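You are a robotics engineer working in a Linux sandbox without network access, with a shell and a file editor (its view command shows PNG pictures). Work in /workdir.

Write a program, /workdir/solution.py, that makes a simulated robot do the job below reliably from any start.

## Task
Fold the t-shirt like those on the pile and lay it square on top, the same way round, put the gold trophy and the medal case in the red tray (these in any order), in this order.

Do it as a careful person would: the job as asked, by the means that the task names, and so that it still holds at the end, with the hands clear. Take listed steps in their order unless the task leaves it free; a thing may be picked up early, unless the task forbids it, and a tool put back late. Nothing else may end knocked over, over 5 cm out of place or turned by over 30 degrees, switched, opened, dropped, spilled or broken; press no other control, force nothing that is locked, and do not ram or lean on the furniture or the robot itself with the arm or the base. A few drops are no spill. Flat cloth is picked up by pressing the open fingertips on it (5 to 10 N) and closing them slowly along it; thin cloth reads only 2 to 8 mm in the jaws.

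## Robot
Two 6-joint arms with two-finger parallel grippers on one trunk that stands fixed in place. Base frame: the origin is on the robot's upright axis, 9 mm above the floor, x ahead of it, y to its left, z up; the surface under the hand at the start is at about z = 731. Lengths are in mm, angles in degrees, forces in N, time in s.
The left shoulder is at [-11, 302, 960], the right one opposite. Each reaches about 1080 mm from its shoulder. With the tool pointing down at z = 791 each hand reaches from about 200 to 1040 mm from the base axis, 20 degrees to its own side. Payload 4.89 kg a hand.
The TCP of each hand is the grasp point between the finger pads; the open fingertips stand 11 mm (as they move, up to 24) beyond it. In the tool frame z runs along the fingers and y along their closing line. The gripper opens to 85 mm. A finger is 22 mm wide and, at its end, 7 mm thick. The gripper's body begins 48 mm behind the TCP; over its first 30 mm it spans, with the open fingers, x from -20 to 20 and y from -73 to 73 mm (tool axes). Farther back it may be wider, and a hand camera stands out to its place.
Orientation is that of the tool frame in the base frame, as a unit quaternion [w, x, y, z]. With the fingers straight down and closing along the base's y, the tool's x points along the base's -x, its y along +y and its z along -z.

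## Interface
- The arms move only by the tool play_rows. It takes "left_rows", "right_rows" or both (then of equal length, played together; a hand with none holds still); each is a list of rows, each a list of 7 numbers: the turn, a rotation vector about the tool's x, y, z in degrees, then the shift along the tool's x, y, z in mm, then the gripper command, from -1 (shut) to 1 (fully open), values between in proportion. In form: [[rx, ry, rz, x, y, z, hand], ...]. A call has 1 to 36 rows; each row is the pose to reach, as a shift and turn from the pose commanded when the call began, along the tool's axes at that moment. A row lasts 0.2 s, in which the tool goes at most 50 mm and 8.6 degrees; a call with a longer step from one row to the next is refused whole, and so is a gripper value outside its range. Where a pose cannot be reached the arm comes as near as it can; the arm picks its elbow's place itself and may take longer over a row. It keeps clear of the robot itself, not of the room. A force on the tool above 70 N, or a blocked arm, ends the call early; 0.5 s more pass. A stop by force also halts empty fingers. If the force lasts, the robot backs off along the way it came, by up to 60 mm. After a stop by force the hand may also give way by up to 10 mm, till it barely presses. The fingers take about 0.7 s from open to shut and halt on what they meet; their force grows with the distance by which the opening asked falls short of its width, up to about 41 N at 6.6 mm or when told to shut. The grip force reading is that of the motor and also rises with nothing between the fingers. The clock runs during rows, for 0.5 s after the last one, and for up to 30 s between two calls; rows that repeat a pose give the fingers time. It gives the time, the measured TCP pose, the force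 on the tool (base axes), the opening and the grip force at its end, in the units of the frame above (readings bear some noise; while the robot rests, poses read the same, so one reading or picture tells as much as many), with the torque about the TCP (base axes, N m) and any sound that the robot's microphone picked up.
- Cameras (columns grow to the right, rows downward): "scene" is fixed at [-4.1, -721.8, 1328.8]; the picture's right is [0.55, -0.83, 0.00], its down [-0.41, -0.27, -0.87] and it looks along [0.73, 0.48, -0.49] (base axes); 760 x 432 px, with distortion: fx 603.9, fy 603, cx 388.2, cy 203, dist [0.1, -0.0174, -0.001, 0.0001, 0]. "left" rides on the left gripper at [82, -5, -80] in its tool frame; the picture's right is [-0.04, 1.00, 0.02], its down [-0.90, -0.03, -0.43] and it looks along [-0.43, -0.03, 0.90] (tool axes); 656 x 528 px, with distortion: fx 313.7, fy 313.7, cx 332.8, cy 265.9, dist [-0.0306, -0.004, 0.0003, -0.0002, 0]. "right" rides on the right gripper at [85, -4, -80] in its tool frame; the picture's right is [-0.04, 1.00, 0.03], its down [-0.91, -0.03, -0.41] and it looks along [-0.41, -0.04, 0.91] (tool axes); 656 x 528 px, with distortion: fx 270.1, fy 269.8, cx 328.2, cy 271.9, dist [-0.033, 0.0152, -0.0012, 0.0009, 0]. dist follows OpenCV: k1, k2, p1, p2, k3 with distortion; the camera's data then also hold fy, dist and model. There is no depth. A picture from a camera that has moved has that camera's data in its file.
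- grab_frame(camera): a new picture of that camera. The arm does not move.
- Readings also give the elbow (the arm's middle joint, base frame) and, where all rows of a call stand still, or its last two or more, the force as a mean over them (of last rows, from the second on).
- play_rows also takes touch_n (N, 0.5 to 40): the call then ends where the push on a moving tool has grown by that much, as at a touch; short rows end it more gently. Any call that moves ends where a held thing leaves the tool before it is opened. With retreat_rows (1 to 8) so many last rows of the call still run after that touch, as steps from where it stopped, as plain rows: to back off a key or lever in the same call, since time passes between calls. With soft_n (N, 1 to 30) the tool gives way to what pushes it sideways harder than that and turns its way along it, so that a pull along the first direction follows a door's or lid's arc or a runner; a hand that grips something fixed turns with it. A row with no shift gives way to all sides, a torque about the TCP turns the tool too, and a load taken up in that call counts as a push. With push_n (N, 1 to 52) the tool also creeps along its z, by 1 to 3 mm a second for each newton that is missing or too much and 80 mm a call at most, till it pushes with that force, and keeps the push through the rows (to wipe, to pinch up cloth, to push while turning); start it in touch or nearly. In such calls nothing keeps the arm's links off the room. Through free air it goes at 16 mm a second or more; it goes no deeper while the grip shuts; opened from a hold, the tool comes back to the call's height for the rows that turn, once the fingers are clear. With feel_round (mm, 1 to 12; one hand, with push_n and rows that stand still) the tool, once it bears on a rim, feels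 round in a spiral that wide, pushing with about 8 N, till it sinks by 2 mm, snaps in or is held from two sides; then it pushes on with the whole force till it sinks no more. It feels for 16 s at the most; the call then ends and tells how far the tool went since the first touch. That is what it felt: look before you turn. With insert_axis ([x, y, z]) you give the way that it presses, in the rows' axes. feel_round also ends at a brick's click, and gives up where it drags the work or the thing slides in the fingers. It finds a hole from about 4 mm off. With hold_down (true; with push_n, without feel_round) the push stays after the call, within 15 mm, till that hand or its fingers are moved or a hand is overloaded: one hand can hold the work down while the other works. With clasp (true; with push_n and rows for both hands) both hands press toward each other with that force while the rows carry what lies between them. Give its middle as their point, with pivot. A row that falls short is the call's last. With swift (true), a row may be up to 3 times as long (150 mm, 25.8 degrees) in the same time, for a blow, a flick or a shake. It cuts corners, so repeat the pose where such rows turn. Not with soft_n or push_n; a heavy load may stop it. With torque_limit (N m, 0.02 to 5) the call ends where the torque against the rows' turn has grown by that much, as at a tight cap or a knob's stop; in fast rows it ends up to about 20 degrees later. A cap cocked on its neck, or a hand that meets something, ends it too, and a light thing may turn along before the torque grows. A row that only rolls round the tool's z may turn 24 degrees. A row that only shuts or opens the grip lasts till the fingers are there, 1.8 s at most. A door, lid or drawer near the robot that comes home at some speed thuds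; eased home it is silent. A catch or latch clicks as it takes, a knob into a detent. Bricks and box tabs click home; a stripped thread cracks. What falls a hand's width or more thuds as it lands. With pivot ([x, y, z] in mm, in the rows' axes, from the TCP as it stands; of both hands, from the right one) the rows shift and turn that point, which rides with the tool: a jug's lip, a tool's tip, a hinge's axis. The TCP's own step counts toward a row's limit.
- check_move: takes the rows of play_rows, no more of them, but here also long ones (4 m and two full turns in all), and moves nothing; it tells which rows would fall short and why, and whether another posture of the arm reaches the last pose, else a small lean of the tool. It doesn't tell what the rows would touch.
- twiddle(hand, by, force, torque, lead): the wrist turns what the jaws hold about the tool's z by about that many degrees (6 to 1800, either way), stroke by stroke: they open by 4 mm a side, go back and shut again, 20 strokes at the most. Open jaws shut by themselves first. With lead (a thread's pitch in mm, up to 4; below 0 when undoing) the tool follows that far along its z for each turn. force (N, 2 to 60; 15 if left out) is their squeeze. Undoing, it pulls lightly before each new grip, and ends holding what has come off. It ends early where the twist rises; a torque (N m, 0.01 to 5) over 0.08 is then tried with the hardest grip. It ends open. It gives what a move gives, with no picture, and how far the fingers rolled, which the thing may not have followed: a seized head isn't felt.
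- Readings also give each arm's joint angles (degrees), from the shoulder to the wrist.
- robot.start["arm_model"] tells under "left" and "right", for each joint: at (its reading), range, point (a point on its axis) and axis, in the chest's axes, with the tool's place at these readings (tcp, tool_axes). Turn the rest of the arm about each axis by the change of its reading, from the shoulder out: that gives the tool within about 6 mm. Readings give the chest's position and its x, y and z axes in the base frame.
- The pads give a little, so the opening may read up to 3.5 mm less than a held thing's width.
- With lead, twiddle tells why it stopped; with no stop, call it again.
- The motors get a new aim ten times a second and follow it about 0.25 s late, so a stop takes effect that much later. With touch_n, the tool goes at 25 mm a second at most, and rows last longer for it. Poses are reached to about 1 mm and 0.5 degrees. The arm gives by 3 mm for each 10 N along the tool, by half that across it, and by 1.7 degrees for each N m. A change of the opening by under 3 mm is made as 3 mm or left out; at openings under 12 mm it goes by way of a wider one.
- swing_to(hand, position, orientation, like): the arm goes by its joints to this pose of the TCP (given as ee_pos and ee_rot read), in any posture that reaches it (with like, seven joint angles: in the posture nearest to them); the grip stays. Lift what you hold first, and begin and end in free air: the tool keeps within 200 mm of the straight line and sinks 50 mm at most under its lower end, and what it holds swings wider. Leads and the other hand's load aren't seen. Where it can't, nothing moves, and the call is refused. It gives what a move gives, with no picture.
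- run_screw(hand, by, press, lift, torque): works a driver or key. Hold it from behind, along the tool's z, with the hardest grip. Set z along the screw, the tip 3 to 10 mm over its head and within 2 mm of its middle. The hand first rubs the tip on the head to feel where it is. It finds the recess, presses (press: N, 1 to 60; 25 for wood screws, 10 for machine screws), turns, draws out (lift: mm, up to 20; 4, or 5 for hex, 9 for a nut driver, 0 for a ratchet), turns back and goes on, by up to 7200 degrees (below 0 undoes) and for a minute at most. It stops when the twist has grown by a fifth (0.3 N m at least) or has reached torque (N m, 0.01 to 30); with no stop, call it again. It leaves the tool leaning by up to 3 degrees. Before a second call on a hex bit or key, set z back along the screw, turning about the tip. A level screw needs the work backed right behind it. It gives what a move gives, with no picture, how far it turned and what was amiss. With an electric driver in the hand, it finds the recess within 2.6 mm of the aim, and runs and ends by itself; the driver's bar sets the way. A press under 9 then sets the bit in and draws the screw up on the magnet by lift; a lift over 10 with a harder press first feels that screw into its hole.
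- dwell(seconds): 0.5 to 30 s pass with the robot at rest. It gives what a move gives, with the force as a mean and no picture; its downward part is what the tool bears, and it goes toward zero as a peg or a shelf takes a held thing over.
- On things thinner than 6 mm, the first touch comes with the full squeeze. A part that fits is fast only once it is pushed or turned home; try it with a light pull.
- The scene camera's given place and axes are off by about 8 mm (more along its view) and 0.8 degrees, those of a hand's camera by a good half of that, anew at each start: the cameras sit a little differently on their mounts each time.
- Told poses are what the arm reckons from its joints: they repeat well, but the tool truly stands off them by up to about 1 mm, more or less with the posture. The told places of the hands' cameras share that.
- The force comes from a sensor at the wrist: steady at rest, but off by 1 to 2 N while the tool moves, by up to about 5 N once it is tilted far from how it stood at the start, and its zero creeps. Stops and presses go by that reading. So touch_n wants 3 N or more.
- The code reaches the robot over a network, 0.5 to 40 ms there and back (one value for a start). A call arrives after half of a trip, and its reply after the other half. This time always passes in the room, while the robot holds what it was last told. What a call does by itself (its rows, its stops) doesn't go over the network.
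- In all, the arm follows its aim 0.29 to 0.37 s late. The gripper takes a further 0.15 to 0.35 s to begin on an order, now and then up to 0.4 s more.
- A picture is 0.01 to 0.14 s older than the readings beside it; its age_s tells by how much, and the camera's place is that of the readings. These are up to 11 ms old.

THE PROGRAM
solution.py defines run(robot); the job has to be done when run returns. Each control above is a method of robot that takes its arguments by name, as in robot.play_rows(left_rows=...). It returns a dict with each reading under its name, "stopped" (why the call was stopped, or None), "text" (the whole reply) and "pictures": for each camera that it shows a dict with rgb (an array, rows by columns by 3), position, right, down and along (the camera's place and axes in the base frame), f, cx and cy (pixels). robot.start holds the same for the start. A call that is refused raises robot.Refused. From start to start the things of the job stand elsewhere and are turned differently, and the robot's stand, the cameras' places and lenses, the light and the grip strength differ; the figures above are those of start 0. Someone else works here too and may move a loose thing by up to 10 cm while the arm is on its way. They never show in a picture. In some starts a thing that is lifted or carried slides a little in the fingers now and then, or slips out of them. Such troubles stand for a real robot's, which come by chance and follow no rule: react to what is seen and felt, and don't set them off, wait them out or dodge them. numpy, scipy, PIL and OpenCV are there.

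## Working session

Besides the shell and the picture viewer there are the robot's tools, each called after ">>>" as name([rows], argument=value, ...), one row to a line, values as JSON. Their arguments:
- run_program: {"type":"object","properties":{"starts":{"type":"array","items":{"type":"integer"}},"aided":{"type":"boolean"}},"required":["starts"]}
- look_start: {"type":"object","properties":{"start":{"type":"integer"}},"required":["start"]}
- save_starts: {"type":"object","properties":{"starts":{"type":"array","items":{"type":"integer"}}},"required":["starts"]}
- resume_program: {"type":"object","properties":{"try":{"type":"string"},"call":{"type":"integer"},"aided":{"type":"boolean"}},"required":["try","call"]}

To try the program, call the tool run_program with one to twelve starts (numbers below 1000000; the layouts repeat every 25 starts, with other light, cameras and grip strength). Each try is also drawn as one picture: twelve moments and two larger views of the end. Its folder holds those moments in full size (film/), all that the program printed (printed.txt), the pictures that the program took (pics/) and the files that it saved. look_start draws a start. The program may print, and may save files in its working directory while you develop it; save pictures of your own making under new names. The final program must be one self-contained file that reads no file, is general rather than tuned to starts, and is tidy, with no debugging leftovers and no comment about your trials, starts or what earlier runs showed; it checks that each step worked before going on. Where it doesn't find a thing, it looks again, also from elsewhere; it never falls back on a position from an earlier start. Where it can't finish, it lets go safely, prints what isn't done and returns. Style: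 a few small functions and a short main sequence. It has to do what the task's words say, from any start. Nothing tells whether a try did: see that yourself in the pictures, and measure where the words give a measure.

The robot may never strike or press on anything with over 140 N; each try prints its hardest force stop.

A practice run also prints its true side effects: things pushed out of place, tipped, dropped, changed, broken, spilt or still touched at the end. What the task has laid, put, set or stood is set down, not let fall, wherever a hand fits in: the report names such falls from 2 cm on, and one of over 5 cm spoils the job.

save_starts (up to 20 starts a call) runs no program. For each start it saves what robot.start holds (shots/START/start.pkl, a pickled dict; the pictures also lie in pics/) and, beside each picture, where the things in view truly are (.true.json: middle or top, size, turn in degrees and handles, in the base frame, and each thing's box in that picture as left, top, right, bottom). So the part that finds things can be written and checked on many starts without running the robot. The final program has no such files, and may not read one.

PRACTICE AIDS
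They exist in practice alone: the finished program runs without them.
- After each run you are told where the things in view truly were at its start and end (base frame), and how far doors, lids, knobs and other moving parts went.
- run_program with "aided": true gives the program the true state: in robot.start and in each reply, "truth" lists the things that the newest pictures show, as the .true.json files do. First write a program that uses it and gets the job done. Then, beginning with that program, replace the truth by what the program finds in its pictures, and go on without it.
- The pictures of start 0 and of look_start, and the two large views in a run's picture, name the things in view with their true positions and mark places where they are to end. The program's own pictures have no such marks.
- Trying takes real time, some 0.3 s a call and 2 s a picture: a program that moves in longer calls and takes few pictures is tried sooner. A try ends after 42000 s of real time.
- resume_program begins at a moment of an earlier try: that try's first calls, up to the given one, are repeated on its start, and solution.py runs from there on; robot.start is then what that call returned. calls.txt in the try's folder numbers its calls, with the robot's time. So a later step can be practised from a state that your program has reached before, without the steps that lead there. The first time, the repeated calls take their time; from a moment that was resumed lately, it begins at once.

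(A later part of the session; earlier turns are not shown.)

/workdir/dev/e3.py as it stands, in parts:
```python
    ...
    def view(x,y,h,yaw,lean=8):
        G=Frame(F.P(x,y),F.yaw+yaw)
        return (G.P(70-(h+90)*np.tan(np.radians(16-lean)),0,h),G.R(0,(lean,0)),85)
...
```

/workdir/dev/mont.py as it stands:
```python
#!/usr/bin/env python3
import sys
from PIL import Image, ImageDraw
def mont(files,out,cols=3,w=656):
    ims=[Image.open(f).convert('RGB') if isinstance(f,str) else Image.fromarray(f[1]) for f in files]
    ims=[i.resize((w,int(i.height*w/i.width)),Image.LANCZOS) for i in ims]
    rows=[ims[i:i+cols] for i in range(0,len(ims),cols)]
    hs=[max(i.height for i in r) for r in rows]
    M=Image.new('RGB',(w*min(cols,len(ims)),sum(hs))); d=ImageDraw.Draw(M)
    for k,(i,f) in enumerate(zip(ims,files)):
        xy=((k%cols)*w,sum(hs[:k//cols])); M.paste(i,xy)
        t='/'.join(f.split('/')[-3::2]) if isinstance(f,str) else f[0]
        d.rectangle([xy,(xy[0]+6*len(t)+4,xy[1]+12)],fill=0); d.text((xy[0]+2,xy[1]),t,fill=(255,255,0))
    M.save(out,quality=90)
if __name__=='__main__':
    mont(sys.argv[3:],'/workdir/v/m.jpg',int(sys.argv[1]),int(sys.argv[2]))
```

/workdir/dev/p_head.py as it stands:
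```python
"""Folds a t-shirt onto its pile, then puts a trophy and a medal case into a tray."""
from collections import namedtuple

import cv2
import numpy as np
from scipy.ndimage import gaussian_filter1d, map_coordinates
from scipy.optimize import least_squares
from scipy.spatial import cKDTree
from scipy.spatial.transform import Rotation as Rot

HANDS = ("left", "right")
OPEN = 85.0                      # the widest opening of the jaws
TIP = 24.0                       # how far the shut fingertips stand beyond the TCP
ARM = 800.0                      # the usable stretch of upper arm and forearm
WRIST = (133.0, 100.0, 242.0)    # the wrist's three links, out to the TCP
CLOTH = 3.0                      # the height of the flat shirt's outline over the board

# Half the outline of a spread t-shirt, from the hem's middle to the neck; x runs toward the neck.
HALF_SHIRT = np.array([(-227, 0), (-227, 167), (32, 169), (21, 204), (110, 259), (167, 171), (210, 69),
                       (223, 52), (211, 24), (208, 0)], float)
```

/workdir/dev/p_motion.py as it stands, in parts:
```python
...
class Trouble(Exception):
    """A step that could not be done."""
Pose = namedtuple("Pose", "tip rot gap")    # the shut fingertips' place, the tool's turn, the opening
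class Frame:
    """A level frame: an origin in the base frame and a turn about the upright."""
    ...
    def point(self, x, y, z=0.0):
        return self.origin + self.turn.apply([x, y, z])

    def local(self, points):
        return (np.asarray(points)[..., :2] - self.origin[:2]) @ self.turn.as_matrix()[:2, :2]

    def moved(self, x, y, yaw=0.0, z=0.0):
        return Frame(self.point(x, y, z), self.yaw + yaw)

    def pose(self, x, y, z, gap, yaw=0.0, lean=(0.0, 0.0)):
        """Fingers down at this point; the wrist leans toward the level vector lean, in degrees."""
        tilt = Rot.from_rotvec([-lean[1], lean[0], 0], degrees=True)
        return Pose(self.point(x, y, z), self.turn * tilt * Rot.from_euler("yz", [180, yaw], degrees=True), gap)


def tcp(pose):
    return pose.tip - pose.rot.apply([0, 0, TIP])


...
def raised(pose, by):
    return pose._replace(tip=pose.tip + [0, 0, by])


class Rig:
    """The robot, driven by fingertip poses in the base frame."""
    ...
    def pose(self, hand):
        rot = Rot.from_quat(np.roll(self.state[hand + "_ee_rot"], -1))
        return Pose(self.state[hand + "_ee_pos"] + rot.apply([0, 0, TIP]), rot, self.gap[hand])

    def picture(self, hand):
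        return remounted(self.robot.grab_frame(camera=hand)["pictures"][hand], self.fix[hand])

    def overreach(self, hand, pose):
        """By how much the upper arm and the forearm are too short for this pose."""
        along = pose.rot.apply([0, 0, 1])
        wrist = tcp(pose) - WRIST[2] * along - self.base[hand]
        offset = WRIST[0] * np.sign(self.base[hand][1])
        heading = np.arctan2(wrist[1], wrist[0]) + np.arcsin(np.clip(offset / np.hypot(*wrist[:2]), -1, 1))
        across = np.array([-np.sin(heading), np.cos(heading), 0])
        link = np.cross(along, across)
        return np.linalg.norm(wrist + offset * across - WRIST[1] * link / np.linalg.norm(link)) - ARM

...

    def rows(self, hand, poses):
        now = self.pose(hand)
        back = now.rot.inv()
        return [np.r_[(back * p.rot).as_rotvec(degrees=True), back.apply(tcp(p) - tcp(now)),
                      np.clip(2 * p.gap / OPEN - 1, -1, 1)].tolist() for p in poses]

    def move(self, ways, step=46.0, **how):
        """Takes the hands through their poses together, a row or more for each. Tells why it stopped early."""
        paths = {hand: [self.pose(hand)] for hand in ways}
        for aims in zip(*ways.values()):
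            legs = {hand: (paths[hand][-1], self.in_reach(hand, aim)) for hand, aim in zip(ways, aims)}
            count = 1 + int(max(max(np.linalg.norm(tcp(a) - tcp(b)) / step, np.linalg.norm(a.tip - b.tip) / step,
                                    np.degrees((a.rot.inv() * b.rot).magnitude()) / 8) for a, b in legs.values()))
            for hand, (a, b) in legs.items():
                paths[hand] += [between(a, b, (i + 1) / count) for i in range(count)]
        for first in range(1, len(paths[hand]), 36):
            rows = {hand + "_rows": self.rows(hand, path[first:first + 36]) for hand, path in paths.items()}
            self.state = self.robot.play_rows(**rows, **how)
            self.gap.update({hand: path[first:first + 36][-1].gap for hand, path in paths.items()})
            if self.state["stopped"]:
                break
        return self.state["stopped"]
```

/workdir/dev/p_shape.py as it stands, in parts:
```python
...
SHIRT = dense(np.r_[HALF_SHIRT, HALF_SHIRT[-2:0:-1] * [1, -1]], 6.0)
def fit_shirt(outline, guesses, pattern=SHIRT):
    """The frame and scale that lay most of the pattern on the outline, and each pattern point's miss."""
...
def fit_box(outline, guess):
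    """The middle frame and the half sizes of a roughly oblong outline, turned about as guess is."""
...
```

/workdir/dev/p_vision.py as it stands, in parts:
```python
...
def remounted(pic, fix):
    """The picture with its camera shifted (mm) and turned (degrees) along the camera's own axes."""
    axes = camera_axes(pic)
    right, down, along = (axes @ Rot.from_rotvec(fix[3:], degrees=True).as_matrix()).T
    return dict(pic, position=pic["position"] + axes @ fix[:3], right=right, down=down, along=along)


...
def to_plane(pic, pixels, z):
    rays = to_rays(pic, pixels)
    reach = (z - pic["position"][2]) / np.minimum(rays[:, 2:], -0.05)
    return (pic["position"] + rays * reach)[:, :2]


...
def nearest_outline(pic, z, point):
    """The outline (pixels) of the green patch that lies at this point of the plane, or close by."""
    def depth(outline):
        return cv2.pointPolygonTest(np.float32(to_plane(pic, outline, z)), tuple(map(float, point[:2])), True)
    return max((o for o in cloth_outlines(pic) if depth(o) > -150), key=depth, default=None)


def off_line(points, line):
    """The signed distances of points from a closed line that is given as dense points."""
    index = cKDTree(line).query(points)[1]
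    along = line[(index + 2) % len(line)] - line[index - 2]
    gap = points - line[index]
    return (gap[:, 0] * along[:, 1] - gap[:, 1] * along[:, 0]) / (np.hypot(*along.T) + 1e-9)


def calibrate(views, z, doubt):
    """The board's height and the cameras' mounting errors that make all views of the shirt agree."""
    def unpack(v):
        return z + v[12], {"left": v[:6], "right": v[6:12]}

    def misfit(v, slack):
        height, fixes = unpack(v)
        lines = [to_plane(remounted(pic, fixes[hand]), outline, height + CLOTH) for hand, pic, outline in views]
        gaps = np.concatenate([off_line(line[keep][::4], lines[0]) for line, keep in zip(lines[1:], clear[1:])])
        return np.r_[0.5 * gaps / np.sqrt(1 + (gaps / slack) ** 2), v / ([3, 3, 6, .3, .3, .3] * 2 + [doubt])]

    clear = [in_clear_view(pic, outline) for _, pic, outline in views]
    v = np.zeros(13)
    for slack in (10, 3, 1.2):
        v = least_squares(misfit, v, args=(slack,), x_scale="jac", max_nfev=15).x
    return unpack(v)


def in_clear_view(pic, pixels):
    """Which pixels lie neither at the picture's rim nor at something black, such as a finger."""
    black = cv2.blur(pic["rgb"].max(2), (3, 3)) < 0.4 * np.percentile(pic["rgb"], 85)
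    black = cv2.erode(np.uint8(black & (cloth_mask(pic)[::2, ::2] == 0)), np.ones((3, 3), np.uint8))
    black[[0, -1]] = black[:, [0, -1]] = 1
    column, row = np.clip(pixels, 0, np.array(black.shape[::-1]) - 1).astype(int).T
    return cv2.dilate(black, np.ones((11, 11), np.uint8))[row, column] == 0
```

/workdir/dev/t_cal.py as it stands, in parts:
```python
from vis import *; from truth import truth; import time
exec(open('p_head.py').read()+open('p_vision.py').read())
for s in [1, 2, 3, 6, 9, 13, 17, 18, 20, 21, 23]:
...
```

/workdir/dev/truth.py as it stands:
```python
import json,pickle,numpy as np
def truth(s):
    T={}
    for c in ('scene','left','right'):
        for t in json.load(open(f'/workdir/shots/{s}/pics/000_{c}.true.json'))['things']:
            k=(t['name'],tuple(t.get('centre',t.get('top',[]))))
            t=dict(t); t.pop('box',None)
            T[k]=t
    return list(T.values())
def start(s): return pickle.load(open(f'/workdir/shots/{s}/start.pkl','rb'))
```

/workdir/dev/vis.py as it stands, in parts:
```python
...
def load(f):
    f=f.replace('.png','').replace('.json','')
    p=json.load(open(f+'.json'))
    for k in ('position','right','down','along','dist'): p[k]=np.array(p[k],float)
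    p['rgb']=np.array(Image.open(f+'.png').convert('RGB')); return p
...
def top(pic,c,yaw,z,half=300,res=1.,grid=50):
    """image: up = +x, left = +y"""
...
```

```bash
cd /workdir/dev; ls /workdir/runs; ls /workdir/runs/005_start1/pics; python3 -c "
from truth import *
for t in truth(1): print(t)
"; nproc; free -g
```

```text
003_start0
004_start19
004_start4
005_start1
005_start10
005_start13
005_start17
005_start18
005_start2
005_start20
005_start21
005_start23
005_start3
005_start6
005_start9
006_start19
006_start24
006_start4
006_start7
007_start1
007_start10
007_start13
007_start17
007_start18
007_start2
007_start20
007_start3
007_start6
007_start9
000_left.json
000_left.png
000_right.json
000_right.png
000_scene.json
000_scene.png
002_left.json
002_left.png
003_right.json
003_right.png
005_left.json
005_left.png
006_right.json
006_right.png
009_left.json
009_left.png
010_right.json
010_right.png
012_right.json
012_right.png
014_right.json
014_right.png
017_right.json
017_right.png
019_right.json
019_right.png
{'name': 'green t-shirt', 'centre': [578.0, 179.0, 758.0], 'corners': [[354.0, 19.0, 755.0], [704.0, -55.0, 755.0], [719.0, 374.0, 755.0], [350.0, 353.0, 755.0]], 'top_z': 795.0, 'own_corners': [[354.0, 19.0, 755.0], [350.0, 353.0, 755.0], [724.0, 363.0, 754.0], [704.0, -55.0, 755.0]], 'lies_open': 0.93, 'neck': [720.0, 142.0, 768.0]}
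{'name': 'gold trophy', 'centre': [750.0, -151.0, 786.0], 'size': [40.0, 40.0, 67.0], 'yaw': -171.0, 'tilt': 0, 'foot_top_z': [753.0, 820.0]}
{'name': 'prize tray', 'top': [701.0, -342.0, 757.0], 'size': [132.0, 99.0], 'yaw': 89.0}
{'name': 'medal case', 'centre': [661.0, -183.0, 763.0], 'size': [46.0, 59.0, 19.0], 'yaw': 96.0, 'tilt': 0, 'foot_top_z': [753.0, 772.0]}
{'name': 'cream folding board', 'centre': [574.0, 193.0, 750.0], 'size': [567.0, 479.0, 6.0], 'yaw': -88.0, 'tilt': 0, 'foot_top_z': [747.0, 753.0]}
{'name': 'folded green t-shirt', 'centre': [461.0, -276.0, 784.0], 'size': [189.0, 229.0, 21.0], 'yaw': -87.0, 'tilt': 0, 'foot_top_z': [773.0, 794.0]}
{'name': 'folded green t-shirt', 'centre': [471.0, -273.0, 763.0], 'size': [189.0, 229.0, 21.0], 'yaw': -89.0, 'tilt': 0, 'foot_top_z': [750.0, 775.0]}
{'name': 'white shirt board', 'centre': [466.0, -271.0, 750.0], 'size': [212.0, 245.0, 6.0], 'yaw': -88.0, 'tilt': 0, 'foot_top_z': [747.0, 753.0]}
{'name': 'red tray', 'centre': [701.0, -342.0, 764.0], 'size': [138.0, 105.0, 22.0], 'yaw': 89.0, 'tilt': 0, 'foot_top_z': [753.0, 775.0]}
{'name': 'small prize board', 'centre': [690.0, -270.0, 750.0], 'size': [277.0, 134.0, 6.0], 'yaw': -90.0, 'tilt': 0, 'foot_top_z': [747.0, 753.0]}
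{'name': 'orange duster', 'centre': [867.0, -342.0, 771.0], 'corners': [[764.0, -241.0, 777.0], [881.0, -448.0, 788.0], [945.0, -396.0, 757.0], [821.0, -245.0, 754.0]], 'top_z': 813.0, 'own_corners': [[880.0, -323.0, 754.0], [945.0, -396.0, 757.0], [914.0, -304.0, 794.0], [764.0, -241.0, 777.0]], 'lies_open': 0.32}
2
               total        used        free      shared  buff/cache   available
Mem:               3           0           3           0           0           3
Swap:              0           0           0
```

```bash
cd /workdir && F=""; for s in 1 2 3 6 9 13; do f=($(ls runs/005_start$s/pics/*_right.png)); F="$F ${f[2]} ${f[4]} ${f[5]}"; done; python3 dev/mont.py 3 600 $F
```

```text
(no output)
```

View /workdir/v/m.jpg

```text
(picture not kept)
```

```bash
cd /workdir && python3 - <<'E'
import sys; sys.path.insert(0,'dev')
from vis import *; from truth import truth
out=[]
for s in (1,2,6,10):
    T=truth(s); b=[t for t in T if t['name']=='cream folding board'][0]
    fs=sorted(glob.glob(f'runs/007_start{s}/pics/*_left.png'))
    p=load(fs[1]); out.append((f'{s}',top(p,b['centre'],b['yaw']+90,b['centre'][2]+8,290,.8)))
    p=load(fs[3]); out.append((f'{s}',p['rgb']))
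    p=load(f'shots/{s}/pics/000_scene.png'); out.append((f'{s}',p['rgb']))
mont(out,'v/m.jpg',3,600)
E
```

```text
(no output)
```

View /workdir/v/m.jpg

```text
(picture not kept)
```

```bash
cd /workdir && for s in 4 7 19 24; do grep -hE '^[AB][012][cfs]' runs/006_start$s/*.txt | head -1; ls runs/006_start$s/pics | grep png | tr '\n' ' '; echo; done; python3 dev/show.py 6 320 '006:LR>16'; cd dev; python3 - <<'E'
from truth import *
print([t for t in truth(10) if t['name']=='green t-shirt'][0])
for s in range(25):
    T=truth(s); g=lambda n:max([t for t in T if t['name']==n],key=lambda t:t['centre'][2]); st=start(s)
    try:
        b,p,tr,m,r=[g(n) for n in ('cream folding board','folded green t-shirt','gold trophy','medal case','red tray')]
        f=lambda t:'(%4d,%4d)'%tuple(t['centre'][:2])
        print('%2d'%s,'B',f(b),'%3d'%(b['yaw']+90),int(b['foot_top_z'][1]),'P',f(p),'%3d'%(p['yaw']+90),'T',f(tr),'M',f(m),'R',f(r),'L0',np.int32(st['left_ee_pos']),'R0',np.int32(st['right_ee_pos']))
    except Exception as e: print(s,e)
E
```

```text
A1f
000_left.png 000_right.png 000_scene.png 002_left.png 004_left.png 007_left.png 009_right.png 012_right.png 014_left.png 015_right.png 022_left.png 029_left.png 036_left.png 037_scene.png 045_left.png 051_scene.png 055_right.png 056_scene.png 
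B0s
000_left.png 000_right.png 000_scene.png 002_left.png 005_left.png 007_left.png 010_right.png 012_right.png 015_left.png 016_right.png 023_left.png 030_left.png 037_left.png 038_scene.png 043_scene.png 047_right.png 048_scene.png 
A2c
000_left.png 000_right.png 000_scene.png 002_left.png 005_left.png 007_left.png 010_right.png 012_right.png 015_left.png 016_right.png 023_left.png 030_left.png 037_left.png 038_scene.png 047_left.png 053_scene.png 057_right.png 058_scene.png 
B1c
000_left.png 000_right.png 000_scene.png 002_left.png 005_left.png 007_left.png 010_right.png 012_right.png 015_left.png 016_right.png 023_left.png 030_left.png 037_left.png 038_scene.png 046_left.png 052_scene.png 056_right.png 057_scene.png 
19
{'name': 'green t-shirt', 'centre': [544.0, 70.0, 739.0], 'corners': [[323.0, 249.0, 738.0], [343.0, -78.0, 749.0], [671.0, -138.0, 738.0], [667.0, 321.0, 740.0]], 'top_z': 761.0, 'own_corners': [[360.0, -74.0, 738.0], [323.0, 249.0, 738.0], [676.0, 313.0, 739.0], [634.0, -189.0, 739.0]], 'lies_open': 1.0, 'neck': [744.0, 55.0, 738.0]}
 0 B ( 649,   8)  -8 737 P ( 414,-407) -12 T ( 611,-381) M ( 711,-344) R ( 625,-500) L0 [600 -62 982] R0 [ 584 -532  988]
 1 B ( 574, 193)   2 753 P ( 461,-276)   3 T ( 750,-151) M ( 661,-183) R ( 701,-342) L0 [660 118 991] R0 [ 525 -382 1061]
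 2 B ( 695, 243)   5 753 P ( 618,-202)   9 T ( 899,-107) M ( 806,-119) R ( 837,-278) L0 [ 616  169 1092] R0 [ 649 -286 1022]
 3 B ( 521,  85)  -3 739 P ( 415,-353)   0 T ( 660,-323) M ( 732,-263) R ( 641,-453) L0 [ 558   43 1036] R0 [ 516 -591  976]
 4 B ( 667,  31)  -8 746 P ( 446,-382)  -6 T ( 666,-317) M ( 741,-326) R ( 654,-482) L0 [656  74 981] R0 [ 611 -525 1082]
 5 B ( 538, 270)  19 752 P ( 535,-164)  10 T ( 747,-104) M ( 792, -43) R ( 793,-229) L0 [567 195 997] R0 [ 683 -250  989]
 6 B ( 614, 117)   2 748 P ( 480,-332)   2 T ( 703,-302) M ( 759,-248) R ( 705,-440) L0 [612  13 983] R0 [ 596 -458 1060]
 7 B ( 551,  42)  -9 755 P ( 371,-382) -11 T ( 572,-356) M ( 608,-265) R ( 566,-469) L0 [ 560  -10 1015] R0 [ 513 -539  998]
 8 B ( 632, 225)  11 745 P ( 586,-217)   7 T ( 805, -98) M ( 850, -82) R ( 837,-281) L0 [630 192 989] R0 [ 630 -368 1019]
 9 B ( 458, 141)   0 744 P ( 340,-295)   6 T ( 570,-239) M ( 638,-167) R ( 561,-394) L0 [ 615   71 1002] R0 [ 493 -342 1027]
10 B ( 537,  74)  -5 737 P ( 388,-341)  -7 T ( 683,-281) M ( 598,-239) R ( 615,-421) L0 [ 610    9 1002] R0 [ 545 -589 1075]
11 B ( 569, 267)  18 742 P ( 516,-212)  15 T ( 727,-119) M ( 756, -44) R ( 741,-234) L0 [ 587  168 1005] R0 [ 518 -213 1039]
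12 B ( 638, 217)   3 745 P ( 528,-230)   3 T ( 700,-133) M ( 777,-135) R ( 759,-309) L0 [ 548  113 1034] R0 [ 575 -264  992]
13 B ( 697,  33)  -6 742 P ( 546,-377)  -7 T ( 751,-261) M ( 830,-310) R ( 752,-485) L0 [ 560   -6 1081] R0 [ 529 -562 1031]
14 B ( 694, 257)   4 747 P ( 624,-185)   0 T ( 858,-137) M ( 890, -62) R ( 855,-246) L0 [ 654  304 1080] R0 [ 685 -352 1008]
15 B ( 544, 220)   2 743 P ( 506,-278)   8 T ( 751,-162) M ( 684,-130) R ( 726,-302) L0 [ 669  244 1039] R0 [ 709 -381 1005]
16 B ( 583, 228)  12 744 P ( 595,-256)   9 T ( 799,-145) M ( 850, -80) R ( 814,-254) L0 [ 636  165 1029] R0 [ 581 -365 1003]
17 B ( 601,  17)  -8 743 P ( 414,-407) -16 T ( 632,-373) M ( 686,-317) R ( 613,-494) L0 [647  22 979] R0 [ 397 -477  981]
18 B ( 533, 128)   4 754 P ( 429,-331)   0 T ( 663,-291) M ( 623,-238) R ( 662,-408) L0 [ 560   19 1025] R0 [ 481 -454 1000]
19 B ( 638,  48) -12 744 P ( 425,-370) -12 T ( 657,-321) M ( 732,-390) R ( 631,-519) L0 [559  -8 996] R0 [ 437 -496 1015]
20 B ( 584, -27) -10 739 P ( 378,-421) -19 T ( 590,-462) M ( 611,-389) R ( 556,-569) L0 [470 -62 972] R0 [ 414 -619  984]
21 B ( 635,  89)  -7 750 P ( 470,-320)   1 T ( 709,-322) M ( 685,-261) R ( 690,-443) L0 [ 560    0 1040] R0 [ 530 -443 1066]
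22 B ( 630, 220)   4 747 P ( 527,-249)   3 T ( 761,-175) M ( 715,-117) R ( 765,-293) L0 [ 706  248 1004] R0 [ 644 -321 1001]
23 B ( 645, 146)   7 754 P ( 525,-329)   0 T ( 731,-239) M ( 769,-170) R ( 761,-362) L0 [ 645  171 1019] R0 [ 643 -433  995]
24 B ( 506, 116)   4 742 P ( 407,-347)   9 T ( 609,-295) M ( 673,-221) R ( 639,-409) L0 [ 560   22 1026] R0 [ 562 -416  982]
```

View /workdir/v/m.jpg

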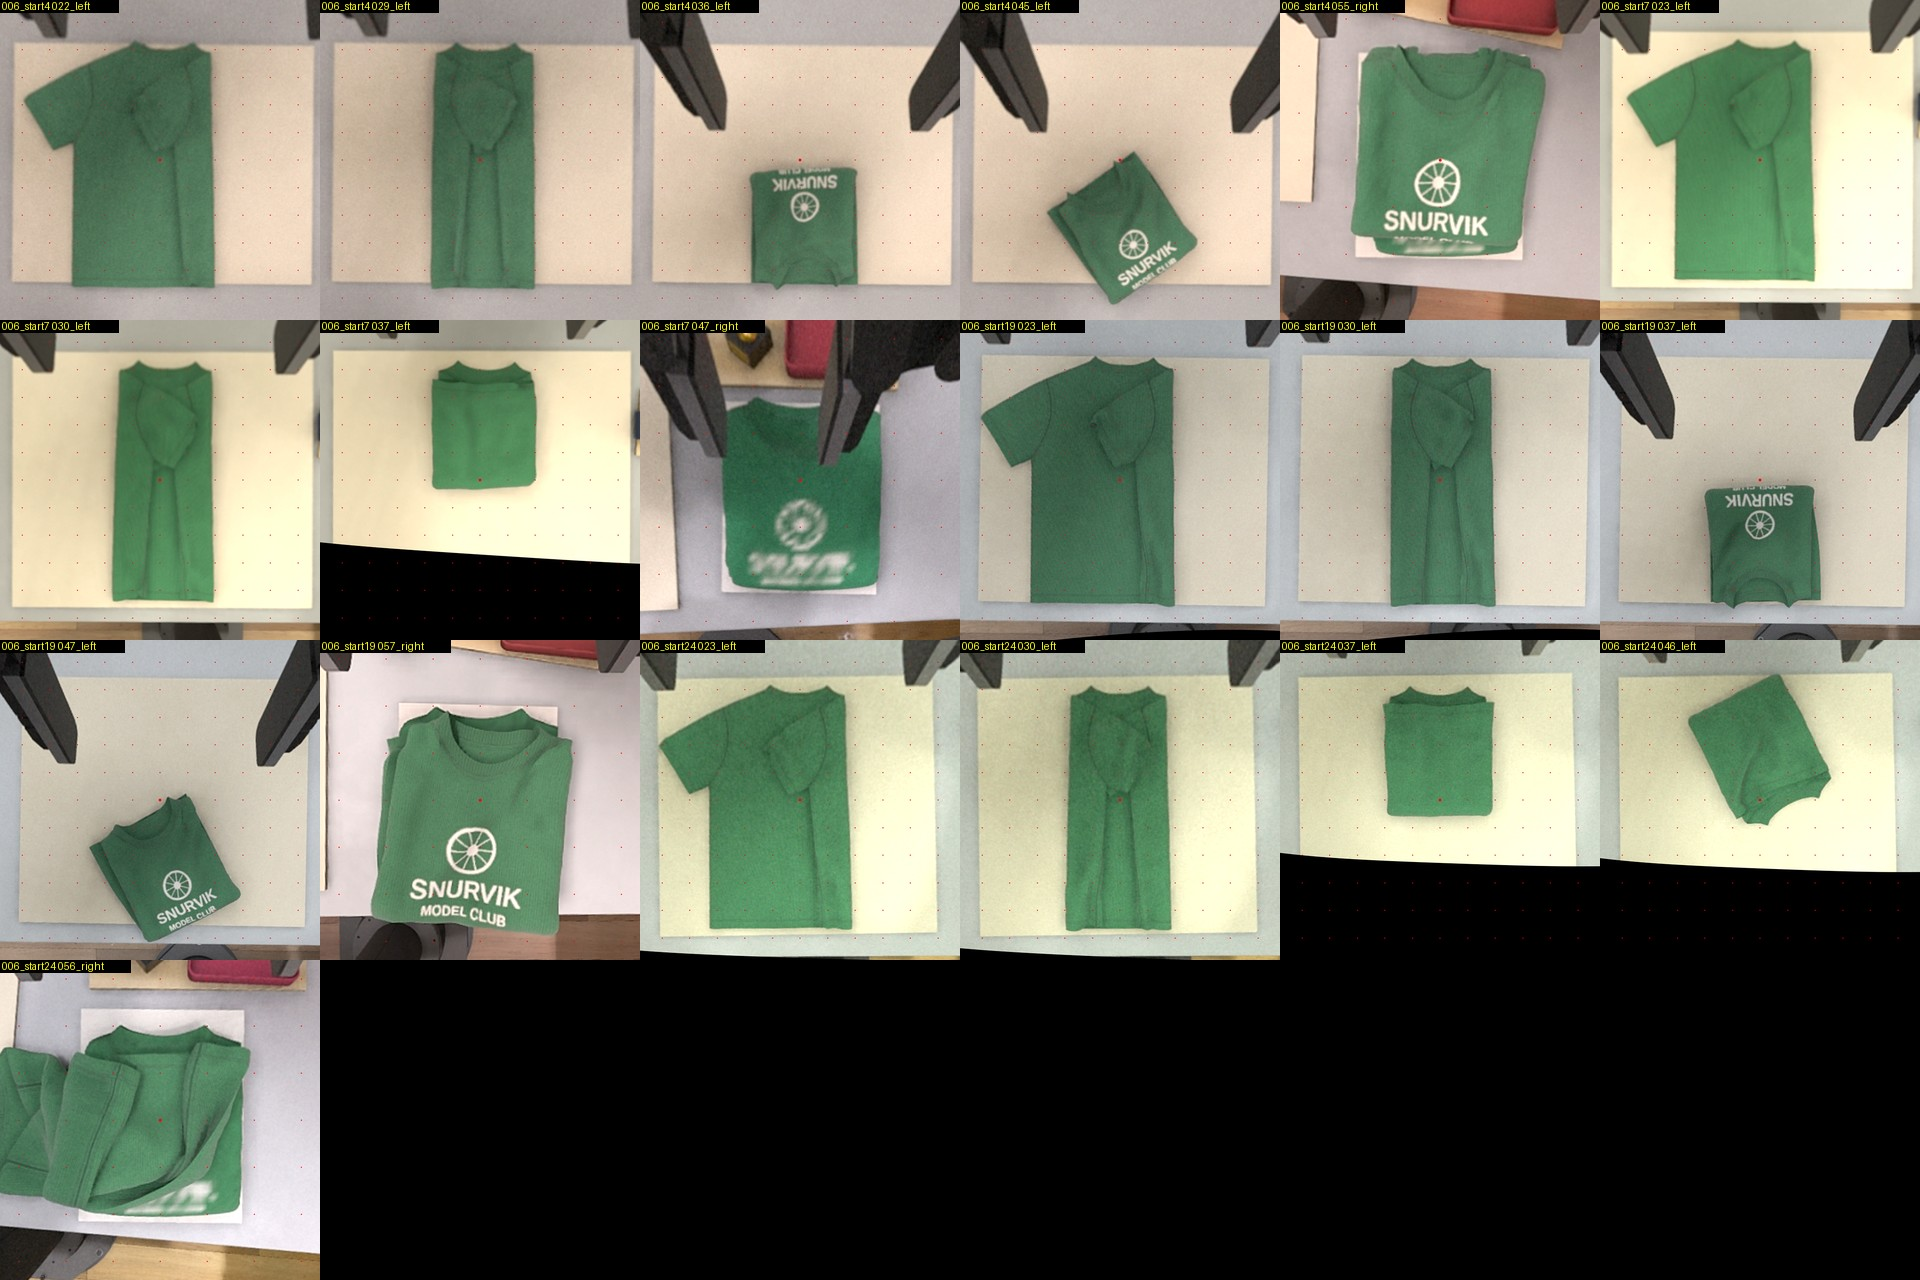

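```bash
cd /workdir && ls runs/006_start4; for s in 4 7 19 24; do echo == $s; grep -h "push_n\|!!" runs/006_start$s/log.txt runs/006_start$s/printed.txt 2>/dev/null | cut -c1-330; done; python3 - <<'E'
import sys; sys.path.insert(0,'dev')
from truth import *
st=start(0); print(st.keys()); print(st['arm_model']['right'])
E
```

```text
calls.txt
film
film.png
log.txt
pics
printed.txt
solution.py
== 4
#15 t=24.8/54 push_n=7.0 l[ 739.8 -209.9  772.7] F6.6 o2.7 r[448.  -79.5 771.6] F7.2 o2.4
#20 t=40.5/147 push_n=7.0 l[808.9 235.8 771.7] F5.8 o2.4 r[490.4 193.5 771.6] F7.4 o3.7
#25 t=55.3/260 push_n=7.0 l[845.3  78.8 774.7] F7.0 o4.4 r[826.3 -65.8 773.5] F8.6 o3.1
#31 t=69.6/369 push_n=3 l[547.7  42.9 778.5] F0.8 o85.3
#32 t=75.0/440 push_n=3 l[548.7  44.8 767.9] F1.9 o85.3
#37 t=88.5/541 push_n=7.0 l[449.8  73.8 779.4] F6.5 o4.8 r[516.1 -51.3 777.7] F6.7 o7.5
#40 t=97.5/680 l[ 384.2 -301.3  854.7] F1.1 o4.4 r[ 379.6 -446.7  868.8] F-0.7 o6.5 !! right hand out of reach, approached as far as the arm can: row 13 (row 13: the arm would meet the robot's body; short by 17.0 mm and 2.0 degrees)
== 7
#15 t=25.8/61 push_n=7.0 l[ 629.  -197.4  780.8] F7.4 o2.3 r[332.9 -67.4 781. ] F5.3 o2.3
#20 t=41.4/147 push_n=7.0 l[696.3 240.8 780.9] F6.6 o3.2 r[372.4 205.1 780.6] F8.4 o3.2
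#25 t=56.5/288 push_n=7.0 l[370.  141.4 783.1] F6.5 o2.9 r[344.9  -1.6 782.2] F8.3 o5.2
#30 t=71.3/378 l[714.5  93.6 908. ] F1.5 o59.1 r[545.7  52.5 906.5] F-0.1 o60.8 !! right hand out of reach, approached as far as the arm can: row 20 (row 20: the arm would meet the other arm; short by 8.0 mm and 0.0 degrees)
#31 t=74.8/382 push_n=7.0 l[710.6  66.9 893.2] F0.4 o0.0 r[541.5  24.6 884.6] F0.6 o0.0
#32 t=75.6/383 l[712.9  70.8 859.4] F-0.1 o0.0 r[546.7  39.7 865.5] F0.2 o0.0 !! right hand out of reach, approached as far as the arm can: row 1 (row 1: the arm would meet the other arm; short by 15.0 mm and 0.0 degrees)
#34 t=79.8/388 l[ 426.7 -394.4  925.8] F0.4 o0.0 r[ 279.7 -366.6  927.7] F-0.3 o0.0 !! right hand out of reach, approached as far as the arm can: row 17 (row 17: the arm would meet the robot's body; short by 3.0 mm and 0.0 degrees)
#35 t=81.8/389 l[ 454.2 -300.6 1004.1] F0.8 o36.4 r[ 314.6 -373.3  998.8] F-0.3 o35.6 !! left hand out of reach, approached as far as the arm can: row 7 (row 7: joint 6 at its end (1 is at the shoulder); short by 5.0 mm and 2.0 degrees)
== 19
#15 t=26.2/53 push_n=7.0 l[ 695.8 -200.2  770.2] F6.3 o2.4 r[408.2 -45.8 770.2] F7.8 o2.4
#20 t=42.6/146 push_n=7.0 l[793.1 246.3 770.2] F6.8 o2.4 r[470.5 223.6 770.4] F6.1 o3.5
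#25 t=58.0/260 push_n=7.0 l[818.3  87.8 772.4] F6.4 o5.5 r[791.4 -55.1 772.5] F7.0 o3.3
#31 t=75.7/388 push_n=3 l[443.3  78.8 777.8] F0.2 o85.1 r[587.5  59.1 774.4] F-0.3 o85.1
#32 t=81.0/463 push_n=3 l[588.5  84.1 764.2] F1.9 o85.1 r[446.1  55.9 764.9] F2.6 o85.1 !! the right wrist leant on something, up to 64 N !! hardest press of base, trunk or arm so far: 60 N !! stops so far: 1 !! stopped in row 24 (right hand): the arm was blocked (hand on the other arm); the commanded pose is now the measured on
#33 t=82.5/480 l[588.2  84.2 823.5] F-0.3 o85.1 r[445.9  55.6 824. ] F-0.5 o85.1 !! the left forearm leant on something, up to 6 N !! hardest press of base, trunk or arm so far: 60 N !! stops so far: 1
#34 t=87.8/484 l[ 532.7   66.2 1048. ] F0.5 o85.1 r[ 468.1 -368.9 1027.9] F-0.3 o85.1 !! hardest press of base, trunk or arm so far: 60 N !! stops so far: 1
#36 t=92.2/493 l[574.1 165.  783. ] F0.3 o56.1 r[618.6  27.6 782.9] F0.2 o56.3 !! hardest press of base, trunk or arm so far: 60 N !! stops so far: 1
#37 t=95.3/548 push_n=7.0 l[548.1 156.5 775.6] F6.9 o4.4 r[593.6  19.4 776.3] F6.4 o7.3 !! hardest press of base, trunk or arm so far: 60 N !! stops so far: 1
#38 t=101.2/622 l[ 298.4 -269.2  968.9] F0.5 o4.0 r[ 268.4 -409.6  968.1] F-0.2 o4.0 !! hardest press of base, trunk or arm so far: 60 N !! stops so far: 1
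#40 t=106.4/687 l[ 535.8 -314.9  904.2] F1.0 o22.0 r[ 507.2 -462.2  902.6] F-1.2 o22.0 !! hardest press of base, trunk or arm so far: 60 N !! stops so far: 1
#41 t=109.9/690 l[ 653.2   45.1 1068.3] F0.8 o84.7 r[ 491.6 -384.5 1027.7] F-0.5 o85.1 !! hardest press of base, trunk or arm so far: 60 N !! stops so far: 1
== 24
#15 t=25.4/52 push_n=7.0 l[ 634.6 -101.6  768.6] F5.6 o1.9 r[314.9 -38.6 767.8] F8.8 o1.9
#20 t=41.0/135 push_n=7.0 l[598.7 342.5 768.3] F8.0 o2.3 r[296.6 237.5 767.8] F6.2 o1.9
#25 t=56.1/233 push_n=7.0 l[301.7 171.1 770.1] F7.0 o3.0 r[312.7  29.7 769.5] F7.5 o3.4
#31 t=70.7/330 push_n=3 l[599.4 119.2 774.9] F0.6 o85.1
#32 t=76.2/407 push_n=3 l[600.  119.6 763.8] F3.0 o85.1
#37 t=89.3/487 push_n=7.0 l[500.3 139.6 774.3] F6.6 o1.5 r[573.3  14.8 773.4] F6.6 o3.4
#38 t=96.8/589 l[ 247.8 -296.7  998.1] F0.1 o1.5 r[ 273.5 -441.   992.4] F-0.4 o3.4 !! left hand out of reach, approached as far as the arm can: row 34 (row 34: the arm would meet the other arm; short by 15.0 mm and 0.0 degrees) !! right hand out of reach, approached as far as the arm can: row 34 (row 34: the arm would meet the 
dict_keys(['stopped', 'text', 'clock', 'left_ee_pos', 'left_ee_rot', 'left_wrist_force', 'left_torque', 'left_opening', 'left_gripper_force', 'left_joint angles', 'left_elbow', 'right_ee_pos', 'right_ee_rot', 'right_wrist_force', 'right_torque', 'right_opening', 'right_gripper_force', 'right_joint angles', 'right_elbow', 'chest position', 'chest axes', 'pictures', 'arm_model'])
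{'at': [-26.61, 7.68, 0.0, 104.91, 112.61, 90.0, -26.62], 'range': [[-170.0, 170.0], [-95.0, 112.0], [0.0, 0.0], [2.0, 164.0], [-66.0, 273.0], [-170.0, 170.0], [-175.0, 175.0]], 'point': [[60.0, -420.0, 0.0], [121.8, -296.6, 0.0], [121.8, -296.6, 0.0], [113.9, -439.2, 421.2], [437.5, -601.3, 270.6], [494.4, -487.7, 270.6], [583.8, -532.5, 170.6]], 'axis': [[0.0, 0.0, 1.0], [0.4479, 0.8941, 0.0], [0.0, 0.0, 0.0], [0.4479, 0.8941, 0.0], [-0.4479, -0.8941, 0.0], [-0.8941, 0.4479, -0.0003], [0.0003, -0.0002, -1.0]], 'slides': [False, False, False, False, False, False, False], 'tcp': [583.9, -532.6, 28.6], 'tool_axes': [[-1.0, -0.0001, -0.0003], [-0.0001, 1.0, -0.0002], [0.0003, -0.0002, -1.0]]}
```

```bash
cd /workdir/dev && python3 - <<'E'
import re
s=open('p_head.py').read()
s=s.replace('''WRIST = (''','''ELBOW_ROOM = 290.0               # how far the wrist has to stay from its arm's upright axis
WRIST = (''').replace('''CLOTH = 3.0 ''','''TABLE = 745.0                    # the rough height of the work, till it has been felt
CLOTH = 3.0 ''')
open('p_head.py','w').write(s)
s=open('p_motion.py').read()
a=s.index('    def overreach'); b=s.index('    def rows')
s=s[:a]+'''    def reaches(self, hand, pose):
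        """Whether the pose puts the wrist neither too far from the arm's base nor too close to it."""
        along = pose.rot.apply([0, 0, 1])
        wrist = tcp(pose) - WRIST[2] * along - self.base[hand]
        if np.hypot(*wrist[:2]) < ELBOW_ROOM:
            return False
        offset = WRIST[0] * np.sign(self.base[hand][1])
        heading = np.arctan2(wrist[1], wrist[0]) + np.arcsin(offset / np.hypot(*wrist[:2]))
        across = np.array([-np.sin(heading), np.cos(heading), 0])
        link = np.cross(along, across)
        return np.linalg.norm(wrist + offset * across - WRIST[1] * link / np.linalg.norm(link)) < ARM

    def in_reach(self, hand, pose, level=False):
        """The pose, leant as far as the arm's reach needs; with level, both fingertips stay level."""
        axis = np.cross([0, 0, 1], self.base[hand] - pose.tip)
        axis *= np.sign(np.linalg.norm(axis) - (ARM + ELBOW_ROOM) / 2)
        if level:
            closing = pose.rot.apply([0, 1, 0])
            axis = closing * np.sign(closing @ axis)
        for lean in range(0, 46):
            leant = pose._replace(rot=Rot.from_rotvec(axis / np.linalg.norm(axis) * lean, degrees=True) * pose.rot)
            if self.reaches(hand, leant):
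                break
        return leant

'''+s[b:]
s=s.replace("def move(self, ways, step=46.0, **how):","def move(self, ways, step=46.0, turn=8.0, **how):").replace(".magnitude()) / 8)",".magnitude()) / turn)")
open('p_motion.py','w').write(s)
s=open('p_vision.py').read()
a=s.index('def calibrate'); b=s.index('def in_clear_view')
s=s[:a]+'''def calibrate(views, z):
    """The cameras' mounting errors that make all views of an outline at the height z agree."""
    def misfit(v, slack):
        fixes = dict(zip(HANDS, v.reshape(2, 6)))
        lines = [to_plane(remounted(pic, fixes[hand]), outline, z) for hand, pic, outline in views]
        gaps = np.concatenate([off_line(line[keep][::4], lines[0]) for line, keep in zip(lines[1:], clear[1:])])
        return np.r_[0.5 * gaps / np.sqrt(1 + (gaps / slack) ** 2), v / ([3, 3, 6, 0.3, 0.3, 0.3] * 2)]

    clear = [in_clear_view(pic, outline) for _, pic, outline in views]
    v = np.zeros(12)
    for slack in (10, 3, 1.2):
        v = least_squares(misfit, v, args=(slack,), x_scale="jac", max_nfev=15).x
    return dict(zip(HANDS, v.reshape(2, 6)))


'''+s[b:]
open('p_vision.py','w').write(s)
E
cat > p_look.py <<'E'

# ---------------------------------------------------------------- looking round

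Sight = namedtuple("Sight", "frame size pic outline", defaults=(None, None))


def viewpoint(frame, height, yaw=0.0, lean=8.0):
    """The pose in which the hand's camera has the frame's origin in the middle of its free view."""
    back = (height + 114) * np.tan(np.radians(16 - lean)) - 70
    return frame.moved(0, 0, yaw).pose(-back, 0, height, OPEN, 0, (lean, 0))


def travel(rig, aims):
    """Takes the hands up to a safe height, across, and down to these poses."""
    def high(pose):
        return raised(pose, max(0.0, TABLE + 125 - pose.tip[2]))
    return rig.move({hand: [high(rig.pose(hand)), high(aim), aim] for hand, aim in aims.items()})


def aside(board, hand):
    """Where the other hand waits while this one works."""
    other, side = ("right", -1) if hand == "left" else ("left", 1)
    return {other: Frame([520, side * max(400, side * board.origin[1] + 380), TABLE], 0).pose(0, 0, 260, OPEN)}


def search(rig, hand, name, finder, spot, height):
    """Looks at the spot, and round it if need be, till finder sees its thing from right above."""
    detours = [(0, 0, 50), (-120, 0, 0), (120, 0, 0), (0, -150, -30), (0, 150, 30), (0, 0, -50)]
    aim, found = spot, None
    for _ in range(9):
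        travel(rig, {hand: viewpoint(aim, height), **aside(spot, hand)})
        found = finder(rig.picture(hand), aim)
        if found and np.hypot(*aim.local(found.frame.origin)) < 0.2 * height:
            break
        if found:
            aim = Frame([*found.frame.origin[:2], spot.origin[2]], aim.yaw)
        elif detours:
            aim = spot.moved(*detours.pop(0))
        else:
            break
    if not found:
        raise Trouble(f"the {name} can't be found")
    return found


def find_cloth(pic, spot):
    """The green patch at the spot, which gives the height of its outline and its rough turn."""
    pixels = nearest_outline(pic, spot.origin[2], spot.origin)
    if pixels is not None:
        outline = to_plane(pic, pixels, spot.origin[2])
        return Sight(*fit_box(outline, Frame(spot.origin, 0)), pic, outline)


def see_cloth(rig, spot, thickness=CLOTH, height=400):
    """The shirt on the board, as the left hand sees it."""
    sight = search(rig, "left", "t-shirt", find_cloth, spot.moved(0, 0, z=thickness), height)
    return sight._replace(frame=sight.frame.moved(0, 0, z=-thickness))


def press(rig, hands, force):
    """Lets the hands sink till they bear on what is under them."""
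    for _ in range(5):
        rig.move({hand: [rig.pose(hand)] * 6 for hand in hands}, push_n=force)
        if all(rig.state[hand + "_wrist_force"][2] > 0.65 * force for hand in hands):
            return
    raise Trouble("nothing is felt under the fingers")


def survey(rig):
    """Finds the shirt, feels the board's height through it and trues the hands' cameras on its outline."""
    spot = see_cloth(rig, Frame([*rig.pose("left").tip[:2], TABLE], 0)).frame
    views = []
    for hand, x, y, height, yaw in (("left", 0, 0, 416, 0), ("left", 0, 0, 376, -80), ("left", -50, 120, 266, 60),
                                    ("right", -40, -60, 356, 60), ("right", -60, -200, 296, -10)):
        travel(rig, {hand: viewpoint(spot.moved(x, y), height, yaw), **aside(spot, hand)})
        pic = rig.picture(hand)
        views.append((hand, pic, nearest_outline(pic, TABLE, spot.origin)))
    travel(rig, {"right": spot.pose(-80, 0, 30, 20)})
    press(rig, ["right"], 5)
    height = rig.pose("right").tip[2] - 1.5
    rig.move({"right": [raised(rig.pose("right"), 60)]}, step=20)
    rig.fix = calibrate([view for view in views if view[2] is not None], height + CLOTH)
    return Frame([*spot.origin[:2], height], spot.yaw)
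E
cat > e6.py <<'E'

def pinch(rig, grips, gap=46.0, z=6.0, force=7.0):
    """grips: hand -> (Frame at the inner finger, x outward; tool yaw in it)"""
    ready = {h: rig.in_reach(h, f.pose(gap / 2, 0, z, gap, yaw), level=True) for h, (f, yaw) in grips.items()}
    travel(rig, {h: raised(p, 15) for h, p in ready.items()})
    rig.move({h: [p] for h, p in ready.items()})
    press(rig, grips, force)
    shut = np.clip((np.arange(9) + 0) / 6, 0, 1)
    rig.move({h: [Pose(rig.pose(h).tip - grips[h][0].turn.apply([u * gap / 2, 0, 0]), p.rot, gap * (1 - u)) for u in shut]
              for h, p in ready.items()}, push_n=force)

def let_go(frame, x, z, yaw, lean, way, gap=22.0):
    return ([frame.pose(x, 0, z + 3, gap, yaw, (lean, 0))] * 3 +
            [frame.pose(x + way * k, 0, z + 3 + dz, gap, yaw, (lean, 0)) for k, dz in ((12, 5), (22, 16), (30, 40), (32, 80))])

def fold_over(rig, grips, spans, z, lean=35.0, high=0.7, n=14, drag=0):
    ways = {}
    for h, (f, yaw) in grips.items():
        u = np.arange(1, n + 1) / n
        w = 0.75 * (1 - np.cos(np.pi * u)) / 2 + 0.25 * u
        ways[h] = [f.pose(drag * k / 6, 0, 10, 0, yaw) for k in range(7)] if drag else []
        f = f.moved(drag, 0)
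        ways[h] += [f.pose(-spans[h] * b, 0, high * spans[h] / 2 * np.sin(np.pi * a) + 2 + (z - 2) * a, 0, yaw, (-lean * a, 0)) for a, b in zip(u, w)]
        ways[h] += let_go(f, -spans[h], z, yaw, -lean, -1)
    rig.move(ways)

def carry(rig, grips, src, dst, L, z, flip):
    ways = {}
    for h, (f, yaw) in grips.items():
        y = src.local(f.origin)[1]; H = L + 12
        P = [src.pose(-0.6 * L * (1 - np.cos(a)), y, H * np.sin(a), 0, yaw) for a in np.pi / 2 * (np.arange(1, 11) / 10) ** 1.3]
        a = src.moved(-0.6 * L, 0); b = dst.moved(-L - 30, 0, 180 * flip)
        dyaw = (b.yaw - a.yaw + 180) % 360 - 180
        top = dst.origin[2] + L - 8 - src.origin[2]
        for u in np.arange(1, 17) / 16:
            w = (1 - np.cos(np.pi * u)) / 2
            o = a.origin + (b.origin - a.origin) * w; o[2] = src.origin[2]
            P.append(Frame(o, a.yaw + dyaw * w).pose(0, y, H + (top - H) * u + 55 * np.sin(np.pi * u) ** .6, 0, yaw))
        g = dst.moved(0, -y if flip else y); yaw2 = yaw + 180 * flip
        lean = np.clip(np.degrees((dst.origin[0] - 355) / 266), -25, 30 if flip else 10); print('lean', lean)
        P += [g.pose(-L - 15, 0, L - 8, 0, yaw2), g.pose(-L + 5, 0, L - 9, 0, yaw2)]
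        for u in np.arange(0, 13) / 12:
            P.append(g.pose((-L + 30) * (1 - .5 * u - .5 * np.sin(np.pi / 2 * u)), 0, z + (L - 12 - z) * (.5 * (1 - u) + .5 * np.cos(np.pi / 2 * u)), 0, yaw2, (lean * u, 0)))
        ways[h] = P + let_go(g, 0, z, yaw2, lean, 0.6 if flip else 0)
    rig.move({h: w[:26] for h, w in ways.items()})
    rig.robot.grab_frame(camera='scene')
    rig.move({h: w[26:] for h, w in ways.items()})

def edge_grips(E, half):
    left = 1 if E.turn.apply([0, 1, 0]) @ [0.3, 1, 0] > 0 else -1
    return {'left': (E.moved(0, left * half), -90 * left), 'right': (E.moved(0, -left * half), 90 * left)}

def run(robot):
    t = [t for t in robot.start['truth'] if t['name'] == 'cream folding board'][0]
    V = {649: ('A', 6, 0, 0, 8), 667: ('A', 12, 0, 0, 8), 538: ('A', 12, 45, 0, 8), 551: ('A', 6, 0, 0, 20), 632: ('B', 6, 0, 0, 8), 569: ('B', 12, 0, 0, 8),
         638: ('A', 20, 0, 0, 8), 694: ('B', 12, 0, 0, 20), 544: ('A', 12, 0, 0, 20), 583: ('B', 20, 0, 0, 8), 630: ('A', 12, 0, 90, 8), 506: ('B', 12, 45, 0, 8)}[round(t['centre'][0])]
    kind, force, off, yaw0, turn = V; print(V)
    rig = Rig(robot); W = F = survey(rig); print('board', W.origin, W.yaw, t['centre'], t['foot_top_z'], rig.fix)
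    for s in (-1, 1):
        F, k, miss = fit_shirt(see_cloth(rig, F).outline, [F], SHIRT if s < 0 else SHIRT[SHIRT[:, 1] > -55]); print('fit', W.local(F.origin), F.yaw - W.yaw, k, np.mean(miss < 4))
        grips = {'left': (F.moved(108, s * 222, s * 90), -s * 90), 'right': (F.moved(-203, s * 139, s * 90), -s * 90)}
        pinch(rig, grips, 42)
        fold_over(rig, grips, {'left': 2 * (222 - 91) - 5, 'right': 2 * (139 - 90) - 5}, 12 if s < 0 else 15)
    S, half, *_ = see_cloth(rig, F, 6); print('strip', W.local(S.origin), S.yaw - W.yaw, half * 2)
    drag = 0
    if kind == 'A':
        grips = edge_grips(S.moved(half[0] - 48, 0), 72); span = 2 * half[0] - 96 + 16
    else:
        grips = edge_grips(S.moved(-half[0] + 32, 0, 180), 72); span = 2 * half[0] - 64 - 24
        drag = max(0, np.hypot(*(S.point(165, -72) - rig.base['right'])[:2]) - 820) * 1.2; print('drag', drag)
    pinch(rig, grips, gap=50, z=10)
    fold_over(rig, grips, dict.fromkeys(HANDS, span), 22, n=18, drag=drag)
    P, half, *_ = see_cloth(rig, S.moved(-110 if kind == 'A' else 110 - drag, 0), 12, 280); print('pack', W.local(P.origin), P.yaw - W.yaw, half * 2)
    C = P.moved(off if kind == 'A' else -off, 0)
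    travel(rig, {'left': C.pose(0, 0, 20, 85, yaw0)})
    press(rig, ['left'], force)
    z = rig.pose('left').tip[2] - C.origin[2]
    if turn > 8:
        rig.state = robot.play_rows(left_rows=[[0, 0, 179.9 * (i + 1) / 9, 0, 0, 0, 1] for i in range(9)], push_n=force)
    else:
        rig.move({'left': [C.pose(0, 0, z, 85, yaw0 + a) for a in (-90, -180)]}, push_n=force)
    rig.move({'left': [raised(rig.pose('left'), 60)]}, step=20)
    P, half, *_ = see_cloth(rig, P, 12, 280); print('pack', W.local(P.origin), P.yaw - W.yaw, half * 2)
    pile, ph, *_ = search(rig, 'right', 'pile', find_cloth, W.moved(-130, -444, 0, 31), 240); pile = pile.moved(0, 0, z=10); print('pile', pile.origin, pile.yaw, ph * 2)
    E = P.moved(-half[0] + 30, 0, 180) if kind == 'A' else P.moved(half[0] - 30, 0)
    grips = edge_grips(E, 72); D = pile.moved(-half[0] + 30, 0, 180); L = 2 * half[0] - 30
    pinch(rig, grips, gap=56, z=16)
    carry(rig, grips, E, D, L, 12, kind == 'B')
    Q, half, *_ = search(rig, 'right', 'pile', find_cloth, pile, 240); print('end', pile.local(Q.origin), Q.yaw - pile.yaw, half * 2)
    robot.grab_frame(camera='scene')
E
cat p_head.py p_motion.py p_vision.py p_shape.py p_look.py e6.py x_log.py > ../solution.py; python3 -m pyflakes ../solution.py 2>&1 | head; python3 -c "import sys; sys.path.insert(0,'..'); import solution"
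```

```text
python3.13: No module named pyflakes
```

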